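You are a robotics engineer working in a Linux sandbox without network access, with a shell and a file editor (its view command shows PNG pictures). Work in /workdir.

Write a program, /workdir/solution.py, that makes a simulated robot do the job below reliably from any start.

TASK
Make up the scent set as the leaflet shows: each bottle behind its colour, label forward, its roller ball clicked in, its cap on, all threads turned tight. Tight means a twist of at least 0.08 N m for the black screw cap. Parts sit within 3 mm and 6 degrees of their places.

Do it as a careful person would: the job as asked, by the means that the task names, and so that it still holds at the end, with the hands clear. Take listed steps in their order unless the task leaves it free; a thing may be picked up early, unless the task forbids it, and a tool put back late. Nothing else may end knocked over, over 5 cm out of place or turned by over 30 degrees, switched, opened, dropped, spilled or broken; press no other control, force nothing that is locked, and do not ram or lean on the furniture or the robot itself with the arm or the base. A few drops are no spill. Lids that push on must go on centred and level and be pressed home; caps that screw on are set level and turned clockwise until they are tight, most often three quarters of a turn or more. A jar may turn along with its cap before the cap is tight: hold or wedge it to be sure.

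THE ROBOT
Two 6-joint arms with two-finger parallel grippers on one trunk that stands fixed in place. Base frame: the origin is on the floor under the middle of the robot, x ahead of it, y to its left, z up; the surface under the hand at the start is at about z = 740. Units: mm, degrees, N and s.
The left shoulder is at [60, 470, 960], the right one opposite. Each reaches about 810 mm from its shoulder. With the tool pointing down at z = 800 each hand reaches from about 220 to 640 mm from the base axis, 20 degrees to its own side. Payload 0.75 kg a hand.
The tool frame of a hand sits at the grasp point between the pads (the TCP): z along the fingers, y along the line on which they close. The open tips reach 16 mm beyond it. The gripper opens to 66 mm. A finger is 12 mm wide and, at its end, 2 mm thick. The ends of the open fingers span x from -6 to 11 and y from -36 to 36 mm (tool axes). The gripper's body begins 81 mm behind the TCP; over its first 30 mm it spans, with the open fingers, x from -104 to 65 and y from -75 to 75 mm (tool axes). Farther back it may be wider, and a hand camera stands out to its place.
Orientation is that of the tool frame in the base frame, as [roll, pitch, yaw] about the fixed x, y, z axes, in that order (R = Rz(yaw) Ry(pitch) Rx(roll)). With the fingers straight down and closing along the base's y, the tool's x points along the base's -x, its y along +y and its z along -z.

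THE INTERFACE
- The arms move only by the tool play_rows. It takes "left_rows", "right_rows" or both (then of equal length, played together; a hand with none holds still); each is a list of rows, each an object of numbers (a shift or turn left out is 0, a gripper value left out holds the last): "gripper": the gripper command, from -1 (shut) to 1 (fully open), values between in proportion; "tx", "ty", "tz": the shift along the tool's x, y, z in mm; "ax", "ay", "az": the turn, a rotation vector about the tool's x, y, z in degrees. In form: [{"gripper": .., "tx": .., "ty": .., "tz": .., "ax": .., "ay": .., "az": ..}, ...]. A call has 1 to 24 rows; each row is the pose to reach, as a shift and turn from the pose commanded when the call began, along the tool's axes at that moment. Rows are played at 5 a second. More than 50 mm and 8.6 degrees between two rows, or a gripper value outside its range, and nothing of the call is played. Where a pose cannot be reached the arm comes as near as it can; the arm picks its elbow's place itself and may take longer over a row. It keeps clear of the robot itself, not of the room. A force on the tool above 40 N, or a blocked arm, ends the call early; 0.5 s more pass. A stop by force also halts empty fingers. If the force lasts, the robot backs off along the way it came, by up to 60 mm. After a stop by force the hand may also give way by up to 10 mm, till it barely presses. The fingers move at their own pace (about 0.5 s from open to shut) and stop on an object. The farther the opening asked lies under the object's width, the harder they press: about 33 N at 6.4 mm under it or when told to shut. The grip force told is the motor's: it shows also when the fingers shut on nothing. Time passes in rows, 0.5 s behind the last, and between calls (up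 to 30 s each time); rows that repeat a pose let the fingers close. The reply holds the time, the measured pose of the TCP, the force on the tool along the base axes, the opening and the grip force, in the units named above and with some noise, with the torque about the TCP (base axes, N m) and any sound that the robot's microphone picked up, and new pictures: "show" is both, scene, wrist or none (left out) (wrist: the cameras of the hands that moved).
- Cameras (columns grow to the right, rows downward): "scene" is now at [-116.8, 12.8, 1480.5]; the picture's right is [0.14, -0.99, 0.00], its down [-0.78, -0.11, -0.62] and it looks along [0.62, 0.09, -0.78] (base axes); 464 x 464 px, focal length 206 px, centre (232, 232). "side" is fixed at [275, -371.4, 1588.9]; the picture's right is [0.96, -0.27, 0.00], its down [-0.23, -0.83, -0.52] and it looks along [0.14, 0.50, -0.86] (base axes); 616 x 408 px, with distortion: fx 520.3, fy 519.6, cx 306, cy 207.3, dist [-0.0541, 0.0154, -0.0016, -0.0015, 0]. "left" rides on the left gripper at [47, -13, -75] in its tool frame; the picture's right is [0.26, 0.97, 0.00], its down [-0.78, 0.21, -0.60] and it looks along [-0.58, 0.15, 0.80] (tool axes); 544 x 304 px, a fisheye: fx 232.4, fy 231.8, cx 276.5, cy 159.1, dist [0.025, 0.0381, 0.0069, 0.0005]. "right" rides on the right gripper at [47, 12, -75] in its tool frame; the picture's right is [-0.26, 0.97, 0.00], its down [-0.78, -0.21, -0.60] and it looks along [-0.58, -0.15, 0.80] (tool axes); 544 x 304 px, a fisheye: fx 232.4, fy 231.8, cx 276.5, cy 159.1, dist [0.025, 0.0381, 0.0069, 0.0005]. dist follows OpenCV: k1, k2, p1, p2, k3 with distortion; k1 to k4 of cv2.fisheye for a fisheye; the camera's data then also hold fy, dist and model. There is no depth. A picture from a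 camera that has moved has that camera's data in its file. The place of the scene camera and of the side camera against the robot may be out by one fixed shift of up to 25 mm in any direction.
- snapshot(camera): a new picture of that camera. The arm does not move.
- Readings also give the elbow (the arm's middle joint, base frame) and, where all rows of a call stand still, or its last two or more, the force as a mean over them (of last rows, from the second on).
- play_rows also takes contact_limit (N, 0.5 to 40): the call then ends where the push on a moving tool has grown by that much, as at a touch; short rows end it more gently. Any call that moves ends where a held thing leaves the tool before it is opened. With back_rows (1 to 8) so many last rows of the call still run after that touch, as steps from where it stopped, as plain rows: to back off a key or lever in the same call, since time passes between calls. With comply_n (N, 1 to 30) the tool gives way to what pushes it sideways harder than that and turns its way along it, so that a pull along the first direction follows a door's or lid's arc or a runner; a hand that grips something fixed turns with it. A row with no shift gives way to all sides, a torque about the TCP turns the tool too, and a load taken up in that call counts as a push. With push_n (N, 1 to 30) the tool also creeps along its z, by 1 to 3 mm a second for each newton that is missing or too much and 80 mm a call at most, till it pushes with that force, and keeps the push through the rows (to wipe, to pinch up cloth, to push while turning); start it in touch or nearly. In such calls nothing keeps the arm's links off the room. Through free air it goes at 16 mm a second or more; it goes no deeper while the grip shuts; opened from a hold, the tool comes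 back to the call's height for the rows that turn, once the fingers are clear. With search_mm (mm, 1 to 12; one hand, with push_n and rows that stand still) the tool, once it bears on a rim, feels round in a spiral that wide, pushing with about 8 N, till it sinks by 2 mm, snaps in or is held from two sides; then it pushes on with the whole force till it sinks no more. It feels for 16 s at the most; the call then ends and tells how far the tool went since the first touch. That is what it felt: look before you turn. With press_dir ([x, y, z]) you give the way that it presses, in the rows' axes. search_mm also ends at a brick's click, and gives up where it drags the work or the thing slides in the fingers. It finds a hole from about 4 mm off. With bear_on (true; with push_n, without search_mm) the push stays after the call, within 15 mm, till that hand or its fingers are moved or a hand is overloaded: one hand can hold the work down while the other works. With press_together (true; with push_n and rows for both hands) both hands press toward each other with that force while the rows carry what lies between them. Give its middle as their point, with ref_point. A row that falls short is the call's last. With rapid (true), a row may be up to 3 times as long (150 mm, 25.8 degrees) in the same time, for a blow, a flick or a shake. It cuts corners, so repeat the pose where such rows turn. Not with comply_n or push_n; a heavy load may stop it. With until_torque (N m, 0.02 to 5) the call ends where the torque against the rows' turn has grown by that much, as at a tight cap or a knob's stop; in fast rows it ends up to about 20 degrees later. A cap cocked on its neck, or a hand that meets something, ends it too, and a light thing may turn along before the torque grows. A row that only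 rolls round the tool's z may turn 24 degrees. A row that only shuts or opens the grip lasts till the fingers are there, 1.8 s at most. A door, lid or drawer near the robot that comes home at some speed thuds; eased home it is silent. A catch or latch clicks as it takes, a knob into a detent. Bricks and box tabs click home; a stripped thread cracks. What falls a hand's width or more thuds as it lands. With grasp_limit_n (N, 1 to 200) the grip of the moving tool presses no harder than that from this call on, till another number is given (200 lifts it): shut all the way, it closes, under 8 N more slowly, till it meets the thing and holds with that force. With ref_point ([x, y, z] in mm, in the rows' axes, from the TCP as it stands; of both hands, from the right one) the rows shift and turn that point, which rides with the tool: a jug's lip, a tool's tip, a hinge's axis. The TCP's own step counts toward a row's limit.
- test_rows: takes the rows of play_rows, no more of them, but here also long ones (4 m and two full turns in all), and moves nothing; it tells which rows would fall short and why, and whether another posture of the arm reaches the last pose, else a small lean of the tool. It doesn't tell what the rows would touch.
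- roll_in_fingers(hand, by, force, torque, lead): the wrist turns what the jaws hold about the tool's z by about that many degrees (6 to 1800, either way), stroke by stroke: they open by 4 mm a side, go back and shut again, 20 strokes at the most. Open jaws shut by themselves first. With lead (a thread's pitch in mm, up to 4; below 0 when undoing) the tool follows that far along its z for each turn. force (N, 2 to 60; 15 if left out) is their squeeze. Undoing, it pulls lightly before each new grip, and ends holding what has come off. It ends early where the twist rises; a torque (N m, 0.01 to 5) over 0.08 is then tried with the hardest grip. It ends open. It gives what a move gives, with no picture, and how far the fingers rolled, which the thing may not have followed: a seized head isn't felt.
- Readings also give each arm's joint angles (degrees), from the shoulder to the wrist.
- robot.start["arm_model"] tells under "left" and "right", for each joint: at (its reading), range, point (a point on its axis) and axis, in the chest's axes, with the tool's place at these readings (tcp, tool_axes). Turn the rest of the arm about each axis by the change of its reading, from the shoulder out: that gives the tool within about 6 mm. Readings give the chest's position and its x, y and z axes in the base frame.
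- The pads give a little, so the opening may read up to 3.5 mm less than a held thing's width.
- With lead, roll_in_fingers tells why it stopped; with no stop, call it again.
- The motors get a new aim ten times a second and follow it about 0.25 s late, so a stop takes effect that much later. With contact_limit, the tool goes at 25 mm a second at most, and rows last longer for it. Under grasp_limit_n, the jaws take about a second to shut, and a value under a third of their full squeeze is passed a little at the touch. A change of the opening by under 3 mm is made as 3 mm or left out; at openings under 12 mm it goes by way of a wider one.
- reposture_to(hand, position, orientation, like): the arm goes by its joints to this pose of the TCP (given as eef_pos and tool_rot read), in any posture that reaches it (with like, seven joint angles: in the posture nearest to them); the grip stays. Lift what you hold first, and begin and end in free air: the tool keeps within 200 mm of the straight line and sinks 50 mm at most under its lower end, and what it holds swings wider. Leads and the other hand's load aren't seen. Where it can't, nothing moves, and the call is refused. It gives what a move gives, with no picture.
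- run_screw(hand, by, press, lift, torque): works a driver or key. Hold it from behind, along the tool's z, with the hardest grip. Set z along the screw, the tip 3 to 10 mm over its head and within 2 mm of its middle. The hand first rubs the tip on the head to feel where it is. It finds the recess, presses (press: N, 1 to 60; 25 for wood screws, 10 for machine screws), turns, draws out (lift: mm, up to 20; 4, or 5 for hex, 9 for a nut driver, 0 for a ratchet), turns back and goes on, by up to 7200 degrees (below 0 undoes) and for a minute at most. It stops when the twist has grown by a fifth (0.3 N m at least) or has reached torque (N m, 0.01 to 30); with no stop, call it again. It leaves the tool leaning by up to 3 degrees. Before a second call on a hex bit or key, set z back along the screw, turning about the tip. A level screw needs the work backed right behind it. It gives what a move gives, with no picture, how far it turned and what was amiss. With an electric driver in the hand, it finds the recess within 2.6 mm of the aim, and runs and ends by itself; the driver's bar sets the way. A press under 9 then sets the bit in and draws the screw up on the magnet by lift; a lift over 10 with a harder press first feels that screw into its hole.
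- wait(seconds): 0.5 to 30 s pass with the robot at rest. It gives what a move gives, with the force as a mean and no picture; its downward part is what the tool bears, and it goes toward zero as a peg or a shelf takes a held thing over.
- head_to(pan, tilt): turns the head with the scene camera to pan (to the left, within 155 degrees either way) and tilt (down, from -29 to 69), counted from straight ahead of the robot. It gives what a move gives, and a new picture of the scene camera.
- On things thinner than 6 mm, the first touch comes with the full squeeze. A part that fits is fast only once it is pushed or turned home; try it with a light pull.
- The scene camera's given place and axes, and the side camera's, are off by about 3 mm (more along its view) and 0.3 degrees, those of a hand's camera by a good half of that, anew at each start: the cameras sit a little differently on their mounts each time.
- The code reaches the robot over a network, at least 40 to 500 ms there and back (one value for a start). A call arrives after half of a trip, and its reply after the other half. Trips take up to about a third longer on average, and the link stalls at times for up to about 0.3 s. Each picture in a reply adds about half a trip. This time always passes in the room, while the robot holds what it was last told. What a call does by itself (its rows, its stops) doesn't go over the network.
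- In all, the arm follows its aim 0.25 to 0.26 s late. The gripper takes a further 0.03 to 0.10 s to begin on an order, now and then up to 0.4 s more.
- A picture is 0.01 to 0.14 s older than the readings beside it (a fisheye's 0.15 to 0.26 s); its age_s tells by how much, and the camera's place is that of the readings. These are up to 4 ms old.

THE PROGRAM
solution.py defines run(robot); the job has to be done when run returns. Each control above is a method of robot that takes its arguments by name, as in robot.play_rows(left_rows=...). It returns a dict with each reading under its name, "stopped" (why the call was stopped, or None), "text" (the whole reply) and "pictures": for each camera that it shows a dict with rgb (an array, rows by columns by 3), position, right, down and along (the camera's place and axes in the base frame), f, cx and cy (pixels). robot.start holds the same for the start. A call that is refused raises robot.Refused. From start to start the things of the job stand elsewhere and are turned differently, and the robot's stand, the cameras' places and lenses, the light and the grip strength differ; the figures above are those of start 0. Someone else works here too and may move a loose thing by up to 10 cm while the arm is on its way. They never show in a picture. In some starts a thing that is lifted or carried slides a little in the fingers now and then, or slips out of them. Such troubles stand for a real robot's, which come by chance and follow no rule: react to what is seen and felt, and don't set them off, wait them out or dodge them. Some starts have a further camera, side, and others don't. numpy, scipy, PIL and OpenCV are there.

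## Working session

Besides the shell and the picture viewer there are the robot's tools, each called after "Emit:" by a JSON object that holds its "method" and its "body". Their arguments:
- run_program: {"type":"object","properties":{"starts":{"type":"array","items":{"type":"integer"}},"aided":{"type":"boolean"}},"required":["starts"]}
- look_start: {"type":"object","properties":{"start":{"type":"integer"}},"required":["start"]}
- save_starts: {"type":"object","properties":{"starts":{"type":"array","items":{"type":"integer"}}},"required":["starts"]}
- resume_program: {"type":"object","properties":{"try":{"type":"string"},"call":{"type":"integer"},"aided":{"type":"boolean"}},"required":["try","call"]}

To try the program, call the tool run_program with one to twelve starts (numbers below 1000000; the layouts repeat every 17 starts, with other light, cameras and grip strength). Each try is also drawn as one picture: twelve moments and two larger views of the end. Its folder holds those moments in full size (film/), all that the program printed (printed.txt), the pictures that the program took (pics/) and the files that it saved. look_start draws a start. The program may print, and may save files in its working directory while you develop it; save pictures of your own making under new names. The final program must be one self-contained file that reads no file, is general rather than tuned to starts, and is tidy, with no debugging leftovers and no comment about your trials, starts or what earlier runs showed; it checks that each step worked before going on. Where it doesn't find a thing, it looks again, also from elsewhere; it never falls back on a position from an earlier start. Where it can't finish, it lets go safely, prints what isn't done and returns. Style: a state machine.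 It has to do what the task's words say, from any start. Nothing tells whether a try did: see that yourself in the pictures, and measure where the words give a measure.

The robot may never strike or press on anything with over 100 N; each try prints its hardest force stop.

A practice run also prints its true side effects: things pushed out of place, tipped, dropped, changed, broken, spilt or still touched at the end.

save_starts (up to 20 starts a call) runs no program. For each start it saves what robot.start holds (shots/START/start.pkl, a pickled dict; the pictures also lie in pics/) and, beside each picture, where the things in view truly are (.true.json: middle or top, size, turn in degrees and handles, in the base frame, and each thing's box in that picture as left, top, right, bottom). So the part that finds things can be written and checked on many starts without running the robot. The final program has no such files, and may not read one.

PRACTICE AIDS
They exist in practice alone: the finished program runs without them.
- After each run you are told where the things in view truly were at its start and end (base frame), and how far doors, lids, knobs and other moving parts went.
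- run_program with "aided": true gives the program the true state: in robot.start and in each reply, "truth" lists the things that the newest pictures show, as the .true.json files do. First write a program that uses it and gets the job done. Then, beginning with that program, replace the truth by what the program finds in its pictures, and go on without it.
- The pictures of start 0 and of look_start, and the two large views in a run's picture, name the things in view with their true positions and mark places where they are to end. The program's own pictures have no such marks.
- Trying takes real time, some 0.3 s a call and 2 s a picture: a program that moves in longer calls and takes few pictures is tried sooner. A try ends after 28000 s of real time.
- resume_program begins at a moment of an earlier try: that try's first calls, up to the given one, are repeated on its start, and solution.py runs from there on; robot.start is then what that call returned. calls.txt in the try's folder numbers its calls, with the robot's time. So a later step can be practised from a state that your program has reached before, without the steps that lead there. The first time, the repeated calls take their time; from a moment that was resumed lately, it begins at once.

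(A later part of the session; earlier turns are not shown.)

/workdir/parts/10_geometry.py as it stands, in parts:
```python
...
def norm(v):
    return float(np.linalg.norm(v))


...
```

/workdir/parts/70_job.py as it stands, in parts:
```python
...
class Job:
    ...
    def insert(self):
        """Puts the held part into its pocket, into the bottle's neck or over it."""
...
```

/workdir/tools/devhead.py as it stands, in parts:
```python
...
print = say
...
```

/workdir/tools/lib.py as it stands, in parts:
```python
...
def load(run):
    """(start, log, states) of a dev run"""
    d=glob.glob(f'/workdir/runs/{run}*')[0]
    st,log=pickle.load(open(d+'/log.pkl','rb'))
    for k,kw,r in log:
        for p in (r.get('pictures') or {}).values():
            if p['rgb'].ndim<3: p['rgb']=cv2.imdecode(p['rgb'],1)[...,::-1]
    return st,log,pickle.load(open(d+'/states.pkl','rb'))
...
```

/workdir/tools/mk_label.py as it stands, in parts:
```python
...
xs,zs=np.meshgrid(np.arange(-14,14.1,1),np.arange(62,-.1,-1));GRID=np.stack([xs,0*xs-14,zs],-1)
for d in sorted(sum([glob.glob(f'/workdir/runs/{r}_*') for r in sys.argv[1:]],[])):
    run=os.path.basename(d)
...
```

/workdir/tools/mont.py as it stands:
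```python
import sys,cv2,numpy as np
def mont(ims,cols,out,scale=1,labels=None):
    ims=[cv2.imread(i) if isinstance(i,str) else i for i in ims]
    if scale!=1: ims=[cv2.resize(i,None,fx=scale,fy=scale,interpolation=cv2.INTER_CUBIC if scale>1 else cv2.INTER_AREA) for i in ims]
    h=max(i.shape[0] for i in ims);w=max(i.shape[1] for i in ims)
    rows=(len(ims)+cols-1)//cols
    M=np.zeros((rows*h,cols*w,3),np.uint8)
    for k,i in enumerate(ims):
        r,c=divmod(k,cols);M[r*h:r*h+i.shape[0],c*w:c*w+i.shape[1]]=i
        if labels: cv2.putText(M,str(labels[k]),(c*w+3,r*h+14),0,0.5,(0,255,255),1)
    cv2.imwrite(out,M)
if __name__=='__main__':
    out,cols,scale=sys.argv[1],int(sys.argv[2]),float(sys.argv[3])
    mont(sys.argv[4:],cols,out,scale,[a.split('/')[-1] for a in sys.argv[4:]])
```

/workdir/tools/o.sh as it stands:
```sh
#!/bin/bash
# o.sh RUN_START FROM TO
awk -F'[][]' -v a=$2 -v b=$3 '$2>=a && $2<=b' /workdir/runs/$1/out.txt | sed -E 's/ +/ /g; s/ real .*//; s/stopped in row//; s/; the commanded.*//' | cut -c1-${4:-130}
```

View /workdir/v/a.png

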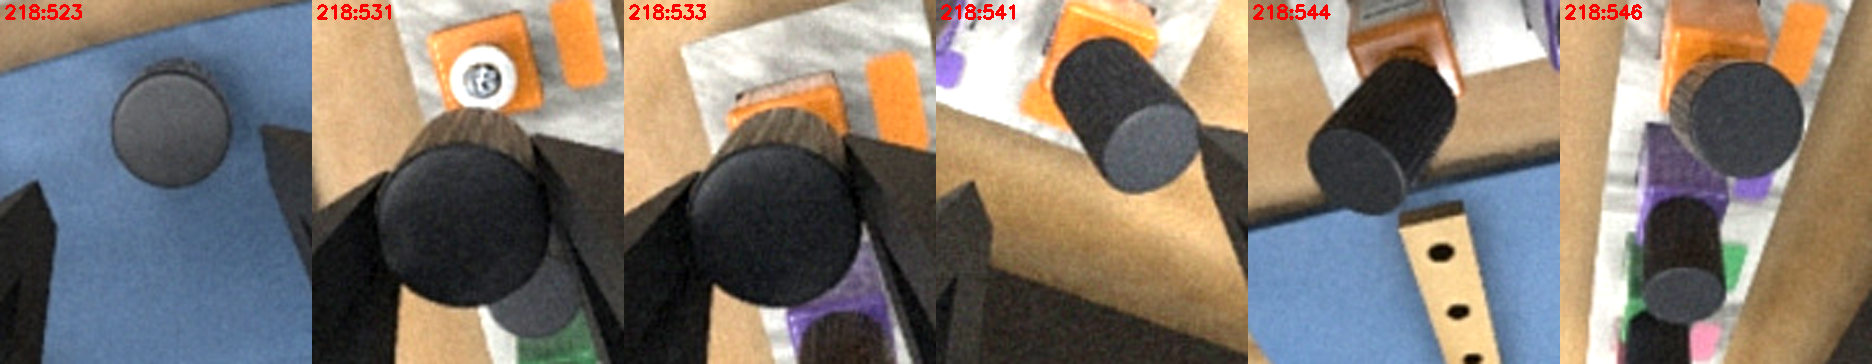

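```bash
cd /workdir && cat tools/fate.py; cat parts/55_parts.py
```

```text
# fate.py RUN_START kindword from to : the program's finds beside the truth of the parts of that kind that are not at rest in known places
import sys; sys.path.insert(0,'/workdir/tools')
from lib import *
import re
run,word,a,b=sys.argv[1],sys.argv[2],int(sys.argv[3]),int(sys.argv[4])
st,log=pickle.load(open(f'/workdir/runs/{run}/log.pkl','rb'))
ev=[];seen=[(t['centre'],t.get('tilt')) for t in st['truth'] if word in t['name']]
for c in range(1,b+1):
    for t in log[c-1][2].get('truth',[]) if c<=len(log) else []:
        if word in t['name'] and not any(norm(np.subtract(t['centre'],s))<5 and abs(t.get('tilt')-u)<10 for s,u in seen):
            seen.append((t['centre'],t.get('tilt')))
            if c>=a: ev.append((c,f"   TRUTH {t['centre']} tilt {t.get('tilt')} yaw {t.get('yaw')}"))
last=''
for l in open(f'/workdir/runs/{run}/out.txt'):
    m=re.match(r'\[(\d+)\]\s+(.*)',l)
    if m and a<=int(m[1])<=b and re.match('found|see |Trouble|took|examine|DROP|HEARD|== set_down|== insert',m[2]) and m[2]!=last: ev.append((int(m[1]),re.sub(r'\s+',' ',m[2])[:100]));last=m[2]
for c,t in sorted(ev,key=lambda e:e[0]): print(c,t)
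# ---------------------------------------------------------------- the small parts

class Part:
    """A bottle, roller ball or cap whose pose is known. It moves with the estimate of the thing that it is tied to."""

    def __init__(self, kind, T):
        self.kind, self._local, self._poses, self._base = kind, T, {"room": pose()}, "room"
        self.votes = np.zeros(len(kind.aliases))  # for each of the poses that share its outline
        self.fast = False  # whether it is seated, clicked in or screwed tight
        self.snags = 0  # how often a step with it has gone wrong

    @property
    def T(self):
        return self._poses[self._base] @ self._local

    @T.setter
    def T(self, T):
        self._local = inverse(self._poses[self._base]) @ T

    def tie_to(self, poses, name):
        self._local, self._poses, self._base = inverse(poses[name]) @ self.T, poses, name

    @property
    def middle(self):
        return apply(self.T, Z * self.kind.height / 2)

    @property
    def tilt(self):
        return angle_between(self.T[:3, 2], Z)

    @property
    def lying(self):
        return 45 < self.tilt < 160

    @property
    def corners(self):
        return self.kind.shape.corners(self.T)

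    @property
    def sure(self):
        """Whether it is known which face bears the label, or which end is open."""
        return len(self.votes) == 1 or self.votes[0] - self.votes[1:].max() > 0.6

    def skewed(self, angle):
        """Its pose when turned about the vertical through the place where it is pinched."""
        pivot = pose(apply(self.T, Z * self.kind.pinches[0]))
        return spun(pivot, angle) @ inverse(pivot) @ self.T

    def turned_round(self):
        """The part that has its thick body in the same place but its thin end at the other side."""
        return Part(self.kind, self.T @ pose(Z * (2 * self.kind.pinches[0] if self.kind.round else SHOULDER), rot(Y * 180)))

    def thin_end_shown(self, sights):
        """How clearly a bottle's neck or a roller ball's plug is seen to stand out from its body, from -1 to 1."""
        body, end = self.corners[1::-1] if self.kind is ROLLER else self.corners
        points = 0.7 * end + 0.3 * end.mean(0)
        return np.mean([(2 * view.sample(view.cue(self.kind.cue), points) - 1) * view.sample(free, points)
                        * ~covered_by(body, view.eye, points, self.kind.radius / 4) for view, free in sights])

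    def marks(self):
        """For each alias, the middle of the face that would bear the label or the opening, and that face's normal."""
        middle, normal = (np.zeros(3), -Z) if self.kind is CAP else (np.array([0, -14, 43]), -Y)
        return [(apply(self.T @ alias, middle), (self.T @ alias)[:3, :3] @ normal) for alias in self.kind.aliases]

    def read_marks(self, view, free):
        """Lets a view vote on where the label or the opening is, and renames the axes to suit."""
        if len(self.votes) == 1:
            return
        for i, (alias, (middle, normal)) in enumerate(zip(self.kind.aliases, self.marks())):
            facing = unit(view.eye - middle) @ normal
            points = apply(self.T @ alias, MOUTH_POINTS if self.kind is CAP else LABEL_POINTS)
            seen = view.sample(free, points) > 0
            if facing < 0.27 or seen.mean() < 0.7 or norm(view.eye - middle) > 280:
                continue
            if self.kind is CAP:
                inner, rim = np.split(view.sample(view.value, points), 2)
                evidence = (0.47 - np.median(inner) / max(np.median(rim), 0.01)) / 0.12
            else:
                tint = chroma_of(tones_of(TINTS["like " + self.kind.cue]))
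                face = np.median(view.sample(view.tones, points)[seen], axis=0)
                foot = np.median(view.sample(view.tones, apply(self.T @ alias, BARE_POINTS)), axis=0)
                evidence = 0.65 + 2 * (face - foot)[np.argmin(tint)] - 5 * face @ tint / (tint @ tint)  # a label is pale and grey
            self.votes[i] += np.clip(evidence, -1, 1) * min(1, facing / 0.5)
        best = int(np.argmax(self.votes))
        self.T, self.votes = self.T @ self.kind.aliases[best], np.roll(self.votes, -best)

    def solids(self):
        kind = self.kind
        if kind is ROLLER:
            return [Solid(self.T, 16, 16, PLUG, 23, 8), Solid(self.T, 11, 11, 0, PLUG, 5.5)]
        if kind is CAP:
            return [Solid(self.T, 26, 26, 0, kind.height, 13)]
        return [Solid(self.T, 28, 28, 0, SHOULDER, 3), Solid(self.T, 17, 17, SHOULDER, NECK_TOP, 8.5)]


class Bench:
    """What is known of everything on the table."""

    def __init__(self, survey):
        self.survey, self.loose = survey, []
        self.stacks = {colour: [] for colour in COLOURS}  # the parts that are in place, from the bottle upwards

    @property
    def board(self):
        return self.survey.poses["board"]

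    @property
    def block(self):
        return self.survey.poses["block"]

    @property
    def block_solid(self):
        return Solid(self.block, BLOCK_LENGTH, BLOCK_WIDTH, -BLOCK_HEIGHT, 0)

    @property
    def placed(self):
        return [part for stack in self.stacks.values() for part in stack]

    @property
    def parts(self):
        return self.loose + self.placed

    def missing(self, kind):
        return kind.count - sum(part.kind is kind for part in self.parts)

    def neighbours(self, part):
        """The loose parts that may be in the way of a hand which takes this one, the nearest first."""
        others = sorted(self.loose, key=lambda other: norm(other.middle - part.middle))
        return [other for other in others if other is not part and norm(other.middle - part.middle) < 90]

    def add(self, part, colour=None):
        """Takes note of a part that lies loose, or that is in its place for this colour."""
        part.tie_to(self.survey.poses, "block" if colour else "board")
        (self.stacks[colour] if colour else self.loose).append(part)

    def forget(self, part):
        for parts in [self.loose, *self.stacks.values()]:
            if part in parts:
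                parts.remove(part)

    def place_for(self, kind, colour):
        """Where a part of this colour's bottle belongs."""
        return self.block @ pose(POCKETS[colour] + Z * (kind.level - POCKET_DEPTH))

    def ground(self, points, bare=False):
        """The height of the surface under these points, without the block if bare, and whether that is the rack."""
        def over(T, length, width):
            return np.all(np.abs(apply(inverse(T), points)[..., :2]) < [length / 2, width / 2], axis=-1)
        rack = over(self.board @ RACK_ON_BOARD, RACK_LENGTH, RACK_WIDTH)
        z = np.where(over(self.board, BOARD_DEPTH + 4, BOARD_LENGTH + 4), self.board[2, 3], TABLE_Z) + rack * RACK_HEIGHT
        return np.where(over(self.block, BLOCK_LENGTH, BLOCK_WIDTH) & (not bare), self.block[2, 3], z), rack

    def rest_pose(self, kind, middle, heading=None, tilt=90):
        """The pose of a part that stands with its middle over this point, or lies there with its top to the heading."""
        z, in_rack = self.ground(np.asarray(middle, float))
        if heading is None:
            return upright([middle[0], middle[1], z - PLUG * (in_rack and kind is ROLLER)])
        return pose([middle[0], middle[1], z + kind.radius], rot(Z * heading) @ rot(Y * tilt)) @ pose(-Z * kind.height / 2)

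    def sights(self, part, views, held=()):
        """The views that are near enough to the part, each with the pixels where nothing known stands before it."""
        sights = []
        for view in views:
            distance = norm(part.middle - view.eye)
            if distance < 360 and view.sample(view.free, np.vstack(part.corners)).any():
                bodies = [corners for other in self.parts if norm(other.middle - part.middle) > 14
                          and norm(other.middle - view.eye) < distance + 5 for corners in other.corners] + list(held)
                if part.middle[2] < self.block[2, 3] - 5 and self._behind_block(view.eye, part.middle):
                    bodies += BLOCK.corners(self.block)
                sights.append((view, view.free_of(bodies)))
        return sights

    def _behind_block(self, eye, point):
        distances = self.block_solid.distance(np.linspace(point, eye, 60))
        return distances.min() < distances[0] - 1

    def fit_resting(self, part, sights, doubt, reaches=(8, 4, 2, 2), propped=False):
        """Fits a part that stands, lies or is propped on something. Returns its pose and how well it agrees with the pictures."""
        kind, lying = part.kind, part.lying
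        rise, slant = (6.0, 12.0) if propped else (1.0, 1.0 * lying)
        spread = [doubt, doubt, rise, slant, slant, 15 * (lying or not kind.round)]
        sunk = self.ground(part.middle)[0] - part.T[2, 3]
        T, score = kind.shape.fit(part.T, sights, spread, reaches, part.middle, sunk * (sunk > 4 and not lying))
        if lying and kind.round:
            T = pose(T[:3, 3], rot(Z * heading_of(T[:3, 2])) @ rot(Y * angle_between(T[:3, 2], Z)))
        return T, score

    def fit_either_way(self, part, sights, doubt, reaches, propped=False, handicap=0.0):
        """As fit_resting, but a lying part may also turn out to lie the other way round."""
        fit = self.fit_resting(part, sights, doubt, reaches, propped)
        if abs(part.tilt - 90) > 30 or part.kind is CAP:
            return fit
        other = self.fit_resting(Part(part.kind, fit[0]).turned_round(), sights, doubt, reaches, propped)
        merits = [score + 0.6 * Part(part.kind, T).thin_end_shown(sights) for T, score in (fit, other)]
        return other if merits[1] - handicap > merits[0] else fit

    def search(self, kind, views):
        """The loose parts of a kind that these views show and that are not known yet, the surest first."""
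        found = []
        for seed in self._seeds(kind, views):
            if any(norm((part.middle - seed)[:2]) < part.kind.radius + 3 for part in self.parts + [f[1] for f in found]):
                continue
            score, part = self._explain(kind, seed, views)
            if score > (0.55 if kind.round else 0.5) and part.middle[0] > TABLE_EDGE:
                found.append((score, part))
        fresh = []
        for _, part in sorted(found, key=lambda item: -item[0]):
            solids = [solid for other in self.parts + fresh for solid in other.solids()] + [self.block_solid]
            if min(solid.distance(part.middle) for solid in solids) > 0.6 * kind.radius:
                fresh.append(part)
        return fresh

    def _seeds(self, kind, views, cell=3.0):
        """The places where the kind's cue gathers, in all views at once."""
        x, y = np.meshgrid(np.arange(-360, BOARD_DEPTH / 2 + 25, cell), np.arange(-720, 600, cell))
        grid = apply(self.board, np.stack([x, y, 0 * x], -1))
        ground, in_rack = self.ground(grid)
        known = [corners for part in self.parts for corners in part.corners]
        frees = [view.free_of(known + (BLOCK.corners(self.block) if kind is ROLLER else [])) for view in views]
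        seeds = []
        for height in {kind.radius, 0.5 * kind.height if kind.round else 50.0}:
            grid[..., 2] = ground + height - PLUG / 2 * in_rack * (kind is ROLLER)
            votes, seen = 0.0, 0.3
            for view, free in zip(views, frees):
                weight = view.sample(free, grid) * (np.linalg.norm(grid - view.eye, axis=-1) < 360)
                votes, seen = votes + view.sample(view.cue(kind.cue), grid) * weight, seen + weight
            votes = (votes / seen * (grid[..., 0] > TABLE_EDGE)).astype(np.float32)
            votes = cv2.GaussianBlur(votes, (0, 0), 0.5 * kind.radius / cell) - cv2.GaussianBlur(votes, (0, 0), 2 * kind.radius / cell)
            peaks = (votes > 0.12) & (votes == cv2.dilate(votes, np.ones((5, 5), np.uint8)))
            seeds += zip(votes[peaks], grid[peaks])
        return [seed for _, seed in sorted(seeds, key=lambda item: -item[0])[:8 + 4 * kind.count]]

    def _ways_to_rest(self, kind, seed):
        """Guesses at the pose of a part near a seed, the usual ones first, each lot with its handicap and whether it is propped."""
        erect, headings = self.rest_pose(kind, seed), range(0, 180 if kind is CAP else 360, 30)
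        yield [spun(erect, yaw) for yaw in ([0] if kind.round else [0, 30, 60])], 0.0, False
        yield [self.rest_pose(kind, seed, heading) for heading in headings], 0.0, False
        pocket = min((self.place_for(kind, colour) for colour in COLOURS), key=lambda T: norm(T[:3, 3] - seed))
        if not kind.round and norm((pocket[:3, 3] - seed)[:2]) < 25:
            yield [shifted(pocket, Z * height) for height in (0, 12, 20)], 0.07, True  # wedged in a pocket
        if kind is not ROLLER:
            yield [shifted(self.rest_pose(kind, seed, heading, tilt), Z * 7) for heading in headings
                   for tilt in (75, 105)], 0.15 if kind is CAP else 0.07, True
        elif self.ground(seed)[1]:
            yield [shifted(erect, Z * PLUG)], 0.12, False  # on the rack, beside a hole
        else:
            yield [shifted(self.rest_pose(kind, seed, heading, 130), Z * 2.5) for heading in headings], 0.05, False  # on its ball

    def _explain(self, kind, seed, views):
        """The part near a seed that fits the views best, with its score."""
        sights, best = self.sights(Part(kind, self.rest_pose(kind, seed)), views), (0.0, None)
        for guesses, handicap, propped in self._ways_to_rest(kind, seed):
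            if best[0] > 0.8 or len(sights) <= propped:
                break
            first = Part(kind, guesses[0])
            rough = sorted((self.fit_resting(Part(kind, T), sights, 8, (10, 5), propped) for T in guesses), key=lambda fit: -fit[1])
            for T, _ in rough[:3]:
                T, score = self.fit_either_way(Part(kind, T), sights, 4, (8, 4, 2, 2) if first.lying else (4, 2, 2), propped)
                part = Part(kind, T)
                at_rest = abs(part.tilt - 90 * first.lying) < 40 if propped else not handicap or abs(part.middle[2] - first.middle[2]) < 2.5
                if at_rest and score - handicap > best[0] and self._filled(part, sights) > 0.45:
                    best = (score - handicap, part)
        return best

    @staticmethod
    def _filled(part, sights):
        """How much of the part's inside shows its cue."""
        kind = part.kind
        heights = (10, 16) if kind is ROLLER else np.linspace(0.15, 0.8, 4) * kind.height
        points = apply(part.T, np.vstack([ring(0.75 * kind.radius, z, 8) for z in heights]))
        seen = [view.sample(view.cue(kind.cue), points)[view.sample(free, points) > 0] for view, free in sights]
        return float(np.concatenate(seen).mean()) if sum(map(len, seen)) else 0.0
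```

```bash
cd /workdir && cat parts/40_shapes.py; cat tools/lib.py
```

```text
# ---------------------------------------------------------------- the shapes of things

def box(length, width, bottom, top):
    return np.array([[x * length / 2, y * width / 2, z] for x in (-1, 1) for y in (-1, 1) for z in (bottom, top)])


def rounded_box(width, height, radius):
    ways = unit([way for way in itertools.product((0, 1, 2), repeat=3) if max(way) == 2])
    core = box(width - 2 * radius, width - 2 * radius, radius, height - radius)
    return np.vstack([corner + radius * ways * np.sign(corner - core.mean(0)) for corner in core])


def taper(*sections):
    return np.array([[x, y, z] for z, xs, ys in sections for x in xs for y in ys], float)


def ring(radius, z, count=24):
    angles = np.arange(count) * 2 * np.pi / count
    return np.c_[radius * np.cos(angles), radius * np.sin(angles), np.full(count, z)]


def turned(*profile):
    """The corners of a round body, from (radius, height) pairs."""
    return np.vstack([ring(radius, z) for radius, z in profile])


def rectangle(centre, a, b, spacing=3.0, corner=2.0):
    """Points along a rectangle with the half sides a and b, short of its corners, with tangents and outward ways."""
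    points, tangents, outward = [], [], []
    for along, across in ((a, b), (a, -b), (b, a), (b, -a)):
        half = norm(along) - corner
        for t in np.linspace(-half, half, max(2, round(2 * half / spacing) + 1)):
            points.append(centre + across + unit(along) * t)
            tangents.append(unit(along))
            outward.append(unit(across))
    return np.array(points), np.array(tangents), np.array(outward)


def circle(radius, z, count=24):
    outward = ring(1, 0, count)
    return ring(radius, z, count), np.cross(Z, outward), outward


class Shape:
    """Convex bodies and flat markings, each with the cue that ends at its outline."""

    def __init__(self, bodies, markings=()):
        self.bodies = bodies  # (corners, cue)
        self.markings = markings  # (points, tangents, outward ways, cue, the normal of their face)

    def corners(self, T):
        return [apply(T, corners) for corners, _ in self.bodies]

    def outlined_by(self, cue):
        return Shape([(corners, old and cue) for corners, old in self.bodies], self.markings)

    def edges(self, T, eye, spacing):
        """The visible edges as (points, normals, cue)."""
        bodies, edges = self.corners(T), []
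        for corners, (_, cue) in zip(bodies, self.bodies):
            if cue:
                points, normals = silhouette(corners, eye, spacing)
                keep = np.ones(len(points), bool)
                for other in bodies:
                    if other is not corners:
                        keep &= ~covered_by(other, eye, points, 0.3)
                edges.append((points[keep], normals[keep], cue))
        for points, tangents, outward, cue, face in self.markings:
            points = apply(T, points)
            keep = unit(eye - points) @ (T[:3, :3] @ face) > 0.25
            normals = unit(np.cross(points - eye, tangents @ T[:3, :3].T))
            normals *= np.sign(np.sum(normals * (outward @ T[:3, :3].T), axis=1, keepdims=True))
            edges.append((points[keep], normals[keep], cue))
        return [edge for edge in edges if len(edge[0])]

    def measure(self, view, T, reach, free, spacing=None, sunk=0.0):
        """The edge points that were found, their normals and offsets, and how many were in sight.

        sunk is how much of the shape's foot is hidden in a hole.
        """
        spacing = spacing or 2.5 * norm(T[:3, 3] - view.eye) / view.focal[0]
        points, normals, offsets, in_sight = [np.empty((0, 3))], [np.empty((0, 3))], [np.empty(0)], 0
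        for P, N, cue in self.edges(T, view.eye, spacing):
            offset, visible, found = view.find_edges(P, N, cue, reach, free)
            shown = (P - T[:3, 3]) @ T[:3, 2] > (sunk - 0.3 if sunk else -np.inf)
            found &= shown
            points.append(P[found])
            normals.append(N[found])
            offsets.append(offset[found])
            in_sight += int(np.sum(visible & shown | found))
        return np.vstack(points), np.vstack(normals), np.concatenate(offsets), in_sight

    def fit(self, T, sights, spread, reaches=(8, 4, 2, 2), about=None, sunk=0.0):
        """Fits the pose to the sights, each a view and its free pixels; spread is how far off T may be.

        Returns the pose and the share of the edges in sight that agree with it.
        """
        pivot = pose(T[:3, 3] if about is None else about)
        prior, change, now = np.diag(np.square(np.maximum(spread, 0.01))), np.zeros(6), T
        for reach in reaches:
            rows, offsets, in_sight = [], [], 0
            for view, free in sights:
                points, normals, offset, count = self.measure(view, now, reach, free, sunk=sunk)
                rows.append(twist_rows(view, points, normals, pivot[:3, 3] + change[:3]))
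                offsets.append(offset)
                in_sight += count
            rows, offsets = np.vstack(rows), np.concatenate(offsets)
            step, _ = robust_step(rows, offsets, reach / 4, prior, change)
            change += step
            now = nudged(pivot, change) @ inverse(pivot) @ T
        return now, np.sum(np.abs(offsets - rows @ step) < 1.2) / max(in_sight, 16)


class Solid:
    """A box with rounded upright edges, as a thing to keep clear of. Its origin lies on its z axis."""

    def __init__(self, T, length, width, bottom, top, corner=0.0):
        self.back, self.corner = inverse(T @ pose(Z * (bottom + top) / 2)), corner
        self.half = np.array([length / 2 - corner, width / 2 - corner, (top - bottom) / 2])
        self.centre, self.radius = inverse(self.back)[:3, 3], norm([length, width, top - bottom]) / 2

    def distance(self, points):
        d = np.abs(apply(self.back, points)) - self.half
        side = np.linalg.norm(np.maximum(d[..., :2], 0), axis=-1) + np.minimum(d[..., :2].max(-1), 0) - self.corner
        return np.hypot(np.maximum(side, 0), np.maximum(d[..., 2], 0)) + np.minimum(np.maximum(side, d[..., 2]), 0)


FINGER = [taper((16, (-1.5, 8.5), (0, 2)), (-35, (-19.4, 18.9), (4.8, 23.6))),  # tool axes; y from the tip's inner face
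          taper((-35, (-19.4, 18.9), (4.8, 23.6)), (-43, (-23, 25), (5.5, 27)), (-66, (-31, 29), (7, 28)))]

COLOURS = ("pink", "green", "purple", "orange")  # along the block, as the leaflet shows
STEPS = ("standing it in its pocket", "clicking its roller ball in", "screwing its cap tight")
TIGHT = 0.22  # the wrist's twist in N m that leaves, beyond its own friction, well over the 0.08 N m that is asked for
TABLE_Z, TABLE_EDGE = 740.0, 170.0
WORKPLACE = (265.0, -25.0)  # where both hands reach all of the block's pockets

BOARD_DEPTH, BOARD_LENGTH, BOARD_HEIGHT = 190.0, 600.0, 12.0
BOARD = Shape([(box(BOARD_DEPTH, BOARD_LENGTH, -BOARD_HEIGHT, 0), "blue")])  # origin on its top; x away from the robot
RACK_ON_BOARD, RACK_LENGTH, RACK_WIDTH, RACK_HEIGHT = pose([0, -180, 0]), 174.0, 30.0, 11.0

BLOCK_LENGTH, BLOCK_WIDTH, BLOCK_HEIGHT, POCKET_DEPTH = 232.0, 72.0, 34.0, 24.0
POCKETS = {colour: np.array([(i - 1.5) * 55, 9, 0]) for i, colour in enumerate(COLOURS)}
PATCHES = {colour: np.array([(i - 1.5) * 55, -22.2, 0]) for i, colour in enumerate(COLOURS)}
BLOCK = Shape([(box(BLOCK_LENGTH, BLOCK_WIDTH, -BLOCK_HEIGHT, 0), None)],  # origin on its top; its front is -y
              [(*rectangle(POCKETS[c], X * 15.05, Y * 15.05), "shade", Z) for c in COLOURS]
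              + [(*rectangle(PATCHES[c], X * 15.4, Y * 7.05, corner=4), c, Z) for c in COLOURS]
              + [(*rectangle(np.zeros(3), X * BLOCK_LENGTH / 2, Y * BLOCK_WIDTH / 2, 8), "white", Z)])


@dataclass(eq=False)
class Kind:
    """One kind of part. Its origin is the middle of its foot and its z points up its axis."""

    name: str
    shape: Shape
    cue: str
    count: int
    height: float
    radius: float
    aliases: list  # the changes of pose that leave its outline as it is
    pinches: tuple  # the heights at which the fingers may take it, the best first
    steepest: int  # how far the tool may lean from its axis while it is put in place
    level: float  # how far its place lies above the pocket's floor
    depth: float  # how far above its place it meets the rim that it has to pass
    drop: float  # how far it sinks without force once it has passed that rim
    overhead: float  # how far above its place it is held for a look at that place
    hidden: float  # how much of its foot is out of sight in its place

    @property
    def round(self):
        return len(self.aliases) < 4

    def width_in(self, grip):
        """Its width between the fingers, for the tool's pose in its own axes."""
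        return self.height if abs(grip[2, 1]) > 0.7 else 2 * self.radius


NECK_TOP, SHOULDER, PLUG = 75.0, 62.0, 8.0


def bottle(colour):
    shape = Shape([(rounded_box(28, SHOULDER, 3), "like " + colour),  # its label is on the -y face
                   (turned((8.5, SHOULDER), (8.5, 74.5), (8, NECK_TOP)), "like " + colour)],
                  [(*circle(5.9, NECK_TOP), "shade", Z)])
    return Kind(f"{colour} bottle", shape, colour, count=1, height=NECK_TOP, radius=14.0,
                aliases=[upright(np.zeros(3), yaw) for yaw in (0, 90, 180, 270)],
                pinches=(46.0,), steepest=36, level=0.0, depth=POCKET_DEPTH, drop=7.0, overhead=46.0, hidden=40.0)


BOTTLES = {colour: bottle(colour) for colour in COLOURS}
ROLLER = Kind("roller ball", Shape([(turned((4.2, 0), (5.55, 1.6), (5.55, PLUG)), "plain"),
                                    (turned((8, PLUG), (8, 17.6), (5, 21)), "plain"),
                                    (turned((4.6, 21), (3.5, 22.6), (2, 23.6), (0.1, 24)), None)]),
              "white", count=4, height=24.0, radius=8.0, aliases=[pose()],
              pinches=(14.0, 15.0, 16.0), steepest=36, level=NECK_TOP - PLUG, depth=PLUG, drop=6.6, overhead=40.0, hidden=PLUG)
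CAP = Kind("cap", Shape([(turned((12.9, 0), (12.9, 31.8), (11.7, 33)), "black")]),
           "black", count=4, height=33.0, radius=12.7, aliases=[pose(), pose(Z * 33, rot(Y * 180))],
           pinches=(18.0,), steepest=24, level=NECK_TOP - 12.5, depth=12.5, drop=5.0, overhead=54.0, hidden=0.0)
LABEL_POINTS = np.array([[x, -14, z] for x in np.linspace(-8, 8, 5) for z in np.linspace(33, 53, 6)])
BARE_POINTS = np.array([[x, -14, z] for x in np.linspace(-8, 8, 5) for z in (18, 21, 24)])
MOUTH_POINTS = np.vstack([ring(2.5, 0, 8), ring(5.5, 0, 16), ring(11.2, 0, 24)])  # first the opening, then its rim


import pickle,sys,time,types,glob,json,os
sys.path.insert(0,'/workdir/tools')
from mont import mont
for _f in sorted(glob.glob('/workdir/parts/*.py')):
    exec(compile(open(_f).read(),_f,'exec'))
np.set_printoptions(precision=2,suppress=True,linewidth=170)
def fake(n): return types.SimpleNamespace(start=pickle.load(open(f'/workdir/shots/{n}/start.pkl','rb')))
def truth(n):
    out=[]
    for f in sorted(glob.glob(f'/workdir/shots/{n}/pics/*.true.json')):
        for t in json.load(open(f))['things']:
            if not any(o['name']==t['name'] and o['centre']==t['centre'] for o in out): out.append(t)
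    return out
def canvas(view,s=2,gain=None):
    im=view.rgb[...,::-1].astype(np.float32)
    im=np.clip(im*(gain or min(2.5,0.6/view.exposure)),0,255).astype(np.uint8)
    return cv2.resize(im,None,fx=s,fy=s,interpolation=cv2.INTER_CUBIC)
def dots(im,view,P,col=(0,0,255),s=2,r=0):
    for p in (view.project(np.asarray(P,float))+0.5)*s-0.5:
        x,y=int(round(p[0])),int(round(p[1]))
        if 0<=x<im.shape[1] and 0<=y<im.shape[0]:
            if r: cv2.circle(im,(x,y),r,col,-1)
            else: im[y,x]=col
def draw(im,view,shape,T,col=(0,0,255),s=2,sp=1.0,r=0):
    for P,N,c in shape.edges(T,view.eye,sp): dots(im,view,P,col,s,r)
def kept(run):
    out=[]
    for k in pickle.load(open(glob.glob(f'/workdir/runs/{run}*/keep.pkl')[0],'rb')):
        v=View(k['picture']);v.T=k['T'];v.tag=k['tag'];v.toolT=k['tool'];v.width=k['width'];v.truth=k['truth'];out.append(v)
    return out
def crop(im,view,P,half,s):
    c=((view.project(np.array(P,float))+.5)*s).astype(int)
    im=cv2.copyMakeBorder(im,600,600,600,600,0);return im[c[1]+600-half:c[1]+600+half,c[0]+600-half:c[0]+600+half].copy()
def replay(n,run='010'):
    """views of a survey run, with the run's final calibration"""
    d=glob.glob(f'/workdir/runs/{run}_start{n}')[0]
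    st,log=pickle.load(open(d+'/log.pkl','rb'));P,cal=pickle.load(open(d+'/survey.pkl','rb'))
    r=types.SimpleNamespace(start=st);arms={s:Arm(r,s) for s in('left','right')}
    for a,(o,e) in zip(arms.values(),cal): a.offsets,a.eye=o,e
    V=[];tr=list(st['truth'])
    for k,kw,d in log:
        if 'time' in d:
            for a in arms.values(): a.read(d)
        if k=='snapshot':
            c=kw['camera'];V.append(View(d['pictures'][c],arms.get(c)))
            for t in d['truth']:
                if 'centre' in t and not any(o['name']==t['name'] and norm(np.array(o['centre'])-t['centre'])<5 for o in tr): tr.append(t)
    g=(P['block'][:3,3]-[t for t in tr if 'marble' in t['name']][0]['centre'])*[1,1,0]
    for t in tr: t['p']=np.array(t['centre'])+g
    return r,arms,P,V,tr
def showfit(shape,T,view,free,s=4,half=140,floor=-1e9):
    im=canvas(view,s);im[cv2.resize(free,None,fx=s,fy=s,interpolation=0)==0]//=2
    for P,N,c in shape.edges(T,view.eye,2.5*norm(T[:3,3]-view.eye)/view.focal[0]):
        off,vis,f=view.find_edges(P,N,c,2,free);ok=f&(abs(off)<1)&(P[:,2]>floor)
        for m,col in((ok,(0,255,0)),(f&~ok,(0,255,255)),(vis&~f,(0,0,255))):
            if m.any(): dots(im,view,P[m],col,s,1)
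    return crop(im,view,np.vstack(shape.corners(T)).mean(0)[None][0],half,s)
def load(run):
    """(start, log, states) of a dev run"""
    d=glob.glob(f'/workdir/runs/{run}*')[0]
    st,log=pickle.load(open(d+'/log.pkl','rb'))
    for k,kw,r in log:
        for p in (r.get('pictures') or {}).values():
            if p['rgb'].ndim<3: p['rgb']=cv2.imdecode(p['rgb'],1)[...,::-1]
    return st,log,pickle.load(open(d+'/states.pkl','rb'))
def thaw(blob):
    import io
    names={'robot':None,**{k.name:k for k in [*BOTTLES.values(),ROLLER,CAP]},**{n:v for n,v in globals().items() if isinstance(v,type)}}
    u=pickle.Unpickler(io.BytesIO(blob));u.persistent_load=names.get;return u.load()
def job_at(run,call):
    st,log,S=load(run);return thaw([s for s in S if s[0]<=call][-1][2]),log
def view_at(job,log,call):
    """the View of the snapshot that was call number `call` (1-based)"""
    for k,kw,d in log[max(0,call-3):call]:
        if 'left_eef_pos' in d:
            for a in job.arms: a.read(d)
    k,kw,d=log[call-1];c=kw['camera'];return View(d['pictures'][c],dict(zip(('left','right'),job.arms)).get(c))
def joint_log(run,side):
    """per call of that arm: (call, rows, command, reading, reply)"""
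    st,log,S=load(run);arm=Arm(types.SimpleNamespace(start=st),side);C=arm.forward(arm.reading);cq=arm.reading.copy();out=[]
    for i,(k,kw,d) in enumerate(log):
        if k=='reposture_to' and kw['hand']==side: C=pose(kw['position'],Rotation.from_euler('xyz',kw['orientation'],degrees=True).as_matrix())
        if side+'_rows' not in kw: continue
        r=kw[side+'_rows'][-1];C=C@pose([r.get(x,0) for x in('tx','ty','tz')],rot([r.get(x,0) for x in('ax','ay','az')]));arm.read(d)
        if d['stopped']: C=arm.forward(arm.reading)
        cq=arm.refine(C,arm.reading);out.append((i+1,len(kw[side+'_rows']),cq,arm.reading.copy(),d))
    return out
def held_views(kind):
    for o in pickle.load(open(f'/workdir/v/held_{kind}.pkl','rb')):
        job=thaw(o['blob']);job.hand.arm.read(o['read']);pic=dict(o['pic']);pic['rgb']=cv2.imdecode(pic['rgb'],1)[...,::-1]
        yield o,job,View(pic,job.hand.arm)
def sheet(ims,n,path='/workdir/v/a.png'):
    ims=list(ims)
    while len(ims)>n and len(ims)%n: ims.append(ims[0]*0)
    cv2.imwrite(path,np.vstack([np.hstack(ims[i:i+n]) for i in range(0,len(ims),n)]))
def shot_view(arm,shot):
    arm.read(shot[1]);pic=dict(shot[2]);pic['rgb']=cv2.imdecode(pic['rgb'],1)[...,::-1];return View(pic,arm)
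```

```bash
cd /workdir && ls runs | cut -d_ -f1 | uniq -c | tail -12; du -sh runs; cat > tools/t_caps.py <<'E'
# t_caps.py RUN... : how the caps sat after being let go
import sys; sys.path.insert(0,'/workdir/tools')
from lib import *
import re
for run in sorted(sum([glob.glob(f'/workdir/runs/{r}_*') for r in sys.argv[1:]],[])):
    if not os.path.exists(run+'/log.pkl'): continue
    L=[(int(m[1]),m[2]) for l in open(run+'/out.txt') if (m:=re.match(r'\[(\d+)\]\s+(.*)',l))]
    st,log=pickle.load(open(run+'/log.pkl','rb'))
    for i,(c,t) in enumerate(L):
        if t.startswith('lowered'):
            nxt=[(c2,t2) for c2,t2 in L[i:] if t2.startswith('stack cap')][:1]
            if not nxt: continue
            c2,t2=nxt[0];k,kw,d=log[c2-1];cam=kw['camera']
            c1=[c1 for c1,t1 in L[:i] if t1.startswith('held')][-1]
            T1=log[c1-1][2].get('truth',[])
            caps=[t for t in T1 if 'black' in t['name'] and t['centre'][2]>848]
            if not caps: print(run[-12:],c,'?');continue
            cap=caps[0];ro=min((t for t in T1 if 'bottle' in t['name']),key=lambda t:norm(np.subtract(t['centre'],cap['centre'])[:2]))
            now=min((t for t in d['truth'] if 'black' in t['name']),key=lambda t:norm(np.subtract(t['centre'],ro['centre'])[:2]),default=None)
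            print(run[-12:],c,cam[0],np.subtract(cap['centre'],ro['centre']),cap['tilt'],re.sub(r'\s+',' ',t)[8:],'->',now and (np.subtract(now['centre'],ro['centre']).tolist(),now['tilt']),t2[10:14])
E
python3 tools/t_caps.py 032 030 029 028 > v/caps.txt; wc -l v/caps.txt; sed -E 's/.*\], ([0-9]+)\).*/\1/' v/caps.txt | sort -n | uniq -c | head -20; head -50 v/caps.txt | cut -c1-120
```

```text
      1 021
      1 022
      1 023
      1 024
      1 025
     12 026
      1 027
      6 028
     11 029
      5 030
      7 031
     11 032
2.8G	runs
130 v/caps.txt
    128 0
      1 26
      1 41
028_start189 318 r [ 1. -1. 74.] 2 [ 0.73 -0.57 1.6 ] 5.1 11 -> ([0.0, 0.0, 50.0], 0) 0.91
028_start189 385 r [ 1. -1. 73.] 3 [0.38 0.5 2.73] 3.8 2 -> ([0.0, 0.0, 50.0], 0) 0.75
028_start189 445 r [ 0. -1. 71.] 2 [ 0.4 -0.86 3.03] 4.5 11 -> ([0.0, -1.0, 50.0], 0) 0.84
028_start189 504 r [ 0. -2. 69.] 2 [0.6 0.7 3.93] 4.4 26 -> ([1.0, 0.0, 49.0], 0) 0.91
028_start191 359 r [ 2.  1. 75.] 0 [ 1.04 -0.15 1.26] 4.3 13 -> ([0.0, 0.0, 50.0], 0) 0.84
028_start191 414 r [ 1. -1. 75.] 1 [ 0.56 -0.06 3.63] 4.4 1 -> ([0.0, 0.0, 50.0], 0) 0.74
028_start191 473 r [ 2. -1. 73.] 2 [0.37 0.13 3.34] 4.8 14 -> ([0.0, 0.0, 50.0], 0) 0.65
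028_start191 532 r [ 3.  1. 75.] 2 [0.98 1.24 3.55] 4.5 24 -> ([0.0, 0.0, 50.0], 0) 0.85
028_start193 378 r [ 1. -1. 71.] 0 [0.55 0.33 4.27] 5.2 12 -> ([0.0, 0.0, 50.0], 0) 0.98
028_start193 433 r [ 1.  0. 74.] 0 [ 0.09 -0.43 2.94] 4.5 1 -> ([0.0, 0.0, 50.0], 0) 0.89
028_start193 488 r [ 1.  0. 74.] 1 [ 0.41 -0.01 2.52] 2.0 14 -> ([0.0, 0.0, 50.0], 0) 0.85
028_start193 546 r [ 2.  0. 74.] 1 [ 1.41 -0.19 2.65] 4.0 25 -> ([1.0, 0.0, 49.0], 0) 0.96
028_start196 347 r [ 0.  0. 73.] 0 [-0.25 -0.19 3.61] 4.8 1 -> ([0.0, 0.0, 50.0], 0) 1.0 
028_start196 411 r [-1. -2. 77.] 1 [-0.78 -1.69 3.32] 5.3 0 -> ([-1.0, 0.0, 50.0], 0) 0.93
028_start196 474 r [ 0. -3. 76.] 1 [-0.35 -1.85 0.35] 4.6 13 -> ([0.0, 0.0, 50.0], 0) 0.91
028_start196 537 r [ 3. -2. 71.] 1 [-0.75 -0.02 0.33] 2.7 25 -> ([0.0, 0.0, 50.0], 0) 0.96
028_start201 368 r [ 0. -2. 71.] 1 [ 0.24 -0.78 3.91] 5.2 13 -> ([0.0, -1.0, 50.0], 0) 1.0 
028_start201 428 r [ 3. -1. 76.] 1 [0.81 0.38 3.9 ] 3.6 1 -> ([1.0, 0.0, 50.0], 0) 0.85
028_start201 485 r [ 2.  0. 73.] 1 [ 0.95 -0.24 3.99] 4.6 1 -> ([1.0, 1.0, 50.0], 0) 0.8 
028_start201 546 r [ 2. -2. 76.] 1 [-0.12 1.69 1.35] 3.8 11 -> ([1.0, 0.0, 50.0], 0) 0.98
028_start202 406 r [ 1.  0. 75.] 2 [-0.11 -0.87 2.51] 4.1 12 -> ([1.0, -1.0, 50.0], 0) 0.96
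028_start202 467 r [ 4.  0. 78.] 1 [-0.23 -2.06 -0.08] 1.8 2 -> ([0.0, 1.0, 50.0], 0) 0.84
028_start202 522 r [ 3. -2. 75.] 1 [-0.08 -0.33 3.33] 4.4 2 -> ([0.0, 0.0, 50.0], 0) 0.85
028_start202 578 r [-1. -1. 69.] 1 [ 1.98 -0.15 1.43] 4.5 12 -> ([0.0, 0.0, 49.0], 0) 0.89
029_start187 315 r [-2.  0. 72.] 0 [ 0.17 -0.9 0.44] 5.0 1 -> ([-1.0, 1.0, 50.0], 0) 1.0 
029_start187 370 r [ 1. -1. 77.] 1 [0.59 0.58 2.65] 4.7 1 -> ([0.0, 0.0, 50.0], 0) 0.96
029_start187 434 r [ 2. -1. 77.] 0 [-0.76 -0.43 2.52] 4.8 1 -> ([0.0, 0.0, 50.0], 0) 0.87
029_start187 495 r [ 3.  1. 76.] 1 [0.38 1.74 3.81] 5.9 25 -> ([0.0, 0.0, 50.0], 0) 0.89
029_start188 283 r [ 2.  2. 77.] 1 [0.5 0.64 3.46] 4.2 1 -> ([0.0, 1.0, 50.0], 0) 0.94
029_start188 350 r [ 0. -2. 75.] 0 [0.53 0.35 3.49] 4.0 0 -> ([0.0, 0.0, 50.0], 0) 0.85
029_start188 409 r [ 1. -2. 74.] 1 [ 0.72 -0.18 4.37] 4.8 1 -> ([0.0, 0.0, 49.0], 0) 0.85
029_start188 462 r [ 0.  0. 74.] 1 [ 0.46 -1. 2.02] 3.5 24 -> ([0.0, -1.0, 50.0], 0) 0.96
029_start190 369 r [ 3. -2. 74.] 1 [-0.36 -0.37 1.5 ] 3.7 12 -> ([0.0, 0.0, 50.0], 0) 0.95
029_start190 436 r [ 2. -1. 76.] 2 [-0.59 1.24 2.96] 4.9 13 -> ([-1.0, 0.0, 50.0], 0) 0.87
029_start190 495 r [ 0. -4. 73.] 1 [-0.31 -0.98 1.99] 4.5 12 -> ([0.0, 0.0, 50.0], 0) 0.76
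029_start190 553 r [ 1. -3. 71.] 1 [-0.56 0.38 2.11] 5.6 25 -> ([0.0, 0.0, 50.0], 0) 0.93
029_start192 317 r [ 4.  0. 73.] 1 [ 0.04 -1.38 3.75] 4.9 13 -> ([1.0, 0.0, 50.0], 0) 0.98
029_start192 389 r [ 3.  0. 75.] 1 [ 0.27 -0.39 4.35] 5.0 0 -> ([0.0, 0.0, 50.0], 0) 0.83
029_start192 455 r [ 1.  0. 78.] 1 [-0.76 0.51 2.55] 5.3 12 -> ([0.0, 1.0, 50.0], 0) 0.96
029_start192 521 r [-1. -1. 73.] 1 [-0.67 -0.16 1.41] 4.8 10 -> ([-1.0, -1.0, 50.0], 0) 0.89
029_start194 515 l [ 3. -1. 70.] 1 [0.9 1.14 2.65] 2.1 12 -> ([0.0, 0.0, 50.0], 0) 0.91
029_start194 581 r [ 0. -1. 73.] 1 [1.07 0.47 3.09] 3.2 13 -> ([0.0, 0.0, 50.0], 0) 0.91
029_start194 642 r [-3. -2. 70.] 2 [-0.49 -0.12 2.49] 5.3 24 -> ([0.0, 0.0, 50.0], 0) 0.91
029_start194 706 r [-1. -1. 67.] 3 [0.92 0.65 5.15] 5.0 24 -> ([0.0, 0.0, 50.0], 0) 0.91
029_start195 337 r [ 2. -1. 73.] 1 [-1.25 -0.39 4.02] 5.1 12 -> ([0.0, 0.0, 50.0], 0) 0.96
029_start195 402 r [ 1. -1. 74.] 1 [0.89 1.88 0.42] 3.8 1 -> ([-1.0, 1.0, 49.0], 0) 0.93
029_start195 458 r [-1.  1. 74.] 1 [0.42 1.22 3.08] 5.7 13 -> ([0.0, 1.0, 50.0], 0) 0.8 
029_start195 513 r [ 0. -2. 73.] 1 [ 0.74 -0.62 2.91] 5.2 25 -> ([0.0, 0.0, 50.0], 0) 0.78
029_start197 448 r [ 1.  0. 75.] 1 [-0.35 -0.84 1.95] 5.3 12 -> ([0.0, 0.0, 50.0], 0) 1.0 
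029_start197 506 r [-1. -1. 75.] 1 [-0.83 0.39 2. ] 5.0 1 -> ([0.0, 0.0, 50.0], 0) 0.89
```

```bash
cd /workdir && grep -v ", 0)" v/caps.txt | cut -c1-140; tools/o.sh 032_start221 280 530 150 | grep -v "block\|twist\|choose\|examine" | head -90
```

```text
032_start218 536 r [ 1. -3. 72.] 2 [0.09 0.54 3. ] 4.2 12 -> ([0.0, -7.0, 56.0], 26) 0.4 
032_start221 284 r [ 0. -1. 75.] 1 [-0.1 -0.8 2.98] 4.2 1 -> ([-9.0, -9.0, 56.0], 41) 0.11
[284] lowered [-0.1 -0.8 2.98] 4.2 1
[287] == screw_cap pink t=576
[289] stack cap 0.11 [ 0.29 -0.44 13.29]
[289] The cap is not where it was.
[289] == find pink t=581
[292] stack cap 0.08 [ 0.21 -0.1 15.1 ]
[294] stack cap 0.1 [0.09 0.11 6.56]
[371] == fetch pink t=851
[374] see cap 0.88 [-0.44 -0.07 -0.56 -0. -0. -0. ]
[378] took cap right 23.2 [ 0.57 0.01 31.83] [ 1. -0. 31.]
[379] == insert pink t=870
[381] held 0.79 0.79 [ 0.05 -0.36 -0.37 -0.06 0.41 0.08]
[381] stack roller ball 0.0 [-0. -0. 0.]
[383] held 0.8 0.8 [ 0.03 0.02 -0.08 -0.16 -0.2 0. ]
[390] lowered [ 2.32 8.37 10.52] 21.6 2
[390] Trouble in insert: the cap does not go into its place
[390] == recover pink t=888
[391] == insert pink t=890
[393] held 0.27 0.27 [-0.56 0.14 0.06 -0.01 -0.25 -0.04]
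[393] stack roller ball 0.44 [0.3 0.61 0. ]
[395] held 0.23 0.23 [ 0.25 0.09 0.07 0.08 0.27 -0.03]
[397] lowered [0.49 0.79 9.07] 22.9 1
[397] Trouble in insert: the cap does not go into its place
[397] == recover pink t=899
[398] == set_down pink t=901
[401] held 0.32 0.32 [-0.08 0.46 0.1 -0.36 0.12 -0. ]
[403] held 0.27 0.27 [ 0.38 0.11 -0.1 -0.16 0.68 0.06]
[407] == fetch pink t=915
[409] see cap 0.9 [-0.55 -0.16 -0.75 0. -0. -0. ]
[412] took cap right 23.9 [ 1.85 -0.03 30.94] [ 1. 0. 31.]
[413] == insert pink t=926
[415] held 0.98 0.98 [ 0.18 -0.25 -0.51 -0.37 0.75 0.11]
[415] stack roller ball 1.0 [ 0.59 -0.59 0. ]
[417] held 1.0 1.0 [ 0.1 0.02 -0.15 -0.13 -0.02 0. ]
[419] lowered [-0.21 -0.06 2.64] 5.7 1
[422] == screw_cap pink t=942
[424] stack cap 1.0 [ 0.29 -1.17 7.05]
[436] == screw_cap pink t=982
[438] stack cap 1.0 [-0.55 -0.58 5.38]
[448] == screw_cap pink t=1013
[450] stack cap 1.0 [-0.75 -0.87 2.29]
[456] STOPPED play_rows  11 (right hand): the torque grew by the amount asked
[462] stack cap 1.0 [ 0.11 -0.55 0.16]
[462] == fetch green t=1042
[466] see cap 0.94 [-2.9 0.24 0.17 -0. -0. 0. ]
[470] took cap right 23.2 [-3.25 0. 31.15] [-2.74 -0. 30.61]
[471] == insert green t=1067
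[474] held 0.95 0.95 [ 0.11 -0.34 -0.44 -0.11 0.94 0.06]
[474] stack roller ball 1.0 [ 0.08 -0.27 -0. ]
[476] held 1.0 1.0 [ 0.08 -0. -0.16 -0.02 -0.02 -0.05]
[478] lowered [-0.54 -0.87 0.47] 4.1 12
[481] == screw_cap green t=1088
[483] stack cap 0.87 [-0.41 -0.81 7.12]
[493] == screw_cap green t=1120
[495] stack cap 0.93 [-0.56 -0.53 4.81]
[505] == screw_cap green t=1150
[507] stack cap 0.89 [-0.58 -0.5 2.17]
[513] STOPPED play_rows  13 (right hand): the torque grew by the amount asked
[521] stack cap 0.82 [-0.19 -0.76 0.78]
[521] == fetch purple t=1179
[524] see cap 0.28 [0.58 6.5 0.02 0. 0. 0. ]
[524] The cap is not where it was.
[524] == find purple t=1186
[530] found cap [ 288.83 -219.08 750.47] 90 [1.59 0. ]
[530] found cap [ 248.53 -250.98 754.85] 180 [3. 0.]
[530] == fetch purple t=1205
```

```bash
cd /workdir && cat > /tmp/a.py <<'E'
import sys; sys.path.insert(0,'/workdir/tools')
from lib import *
st,log=pickle.load(open('/workdir/runs/'+sys.argv[1]+'/log.pkl','rb'))
for c in range(int(sys.argv[2]),int(sys.argv[3])):
    k,kw,d=log[c-1]
    s='right' if 'right_rows' in kw or kw.get('camera')=='right' else 'left'
    print(c,k,len(kw.get(s+'_rows',[])),d.get(s+'_eef_pos'),d.get(s+'_width'),d.get(s+'_wrist_force'),[l for l in d['text'].split('\n') if 'sound' in l or 'heard' in l],[(t['centre'],t['tilt']) for t in d.get('truth',[]) if sys.argv[4] in t['name'] and t['centre'][2]>831] if k=='snapshot' else '')
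E
python3 /tmp/a.py 032_start218 530 542 black
```

```text
530 play_rows 22 [285.9, -76.6, 900.5] 23.9 [7.0, 12.8, -2.6] [] 
531 snapshot 0 None None None [] [([290.0, -89.0, 889.0], 0)]
532 play_rows 4 [284.1, -92.2, 870.1] 23.9 [0.5, 0.0, 5.0] [] 
533 snapshot 0 None None None [] [([288.0, -104.0, 859.0], 2)]
534 play_rows 4 [284.1, -91.4, 873.2] 23.9 [3.4, 5.6, -4.9] [] 
535 play_rows 2 [282.7, -89.8, 872.7] 23.9 [-2.4, -4.9, -3.8] [] 
536 play_rows 5 [283.0, -89.0, 856.9] 23.9 [0.5, 1.1, 4.2] [] 
537 play_rows 2 [283.8, -88.4, 856.6] 23.9 [3.7, 7.7, 0.6] [] 
538 play_rows 2 [284.0, -88.0, 856.6] 37.6 [1.6, 3.1, -0.9] [] 
539 play_rows 5 [284.1, -79.6, 901.4] 37.6 [2.3, 1.7, -6.9] [] 
540 play_rows 21 [283.4, -92.8, 905.5] 37.6 [6.5, 12.0, -2.0] [] 
541 snapshot 0 None None None [] [([287.0, -108.0, 843.0], 26)]
```

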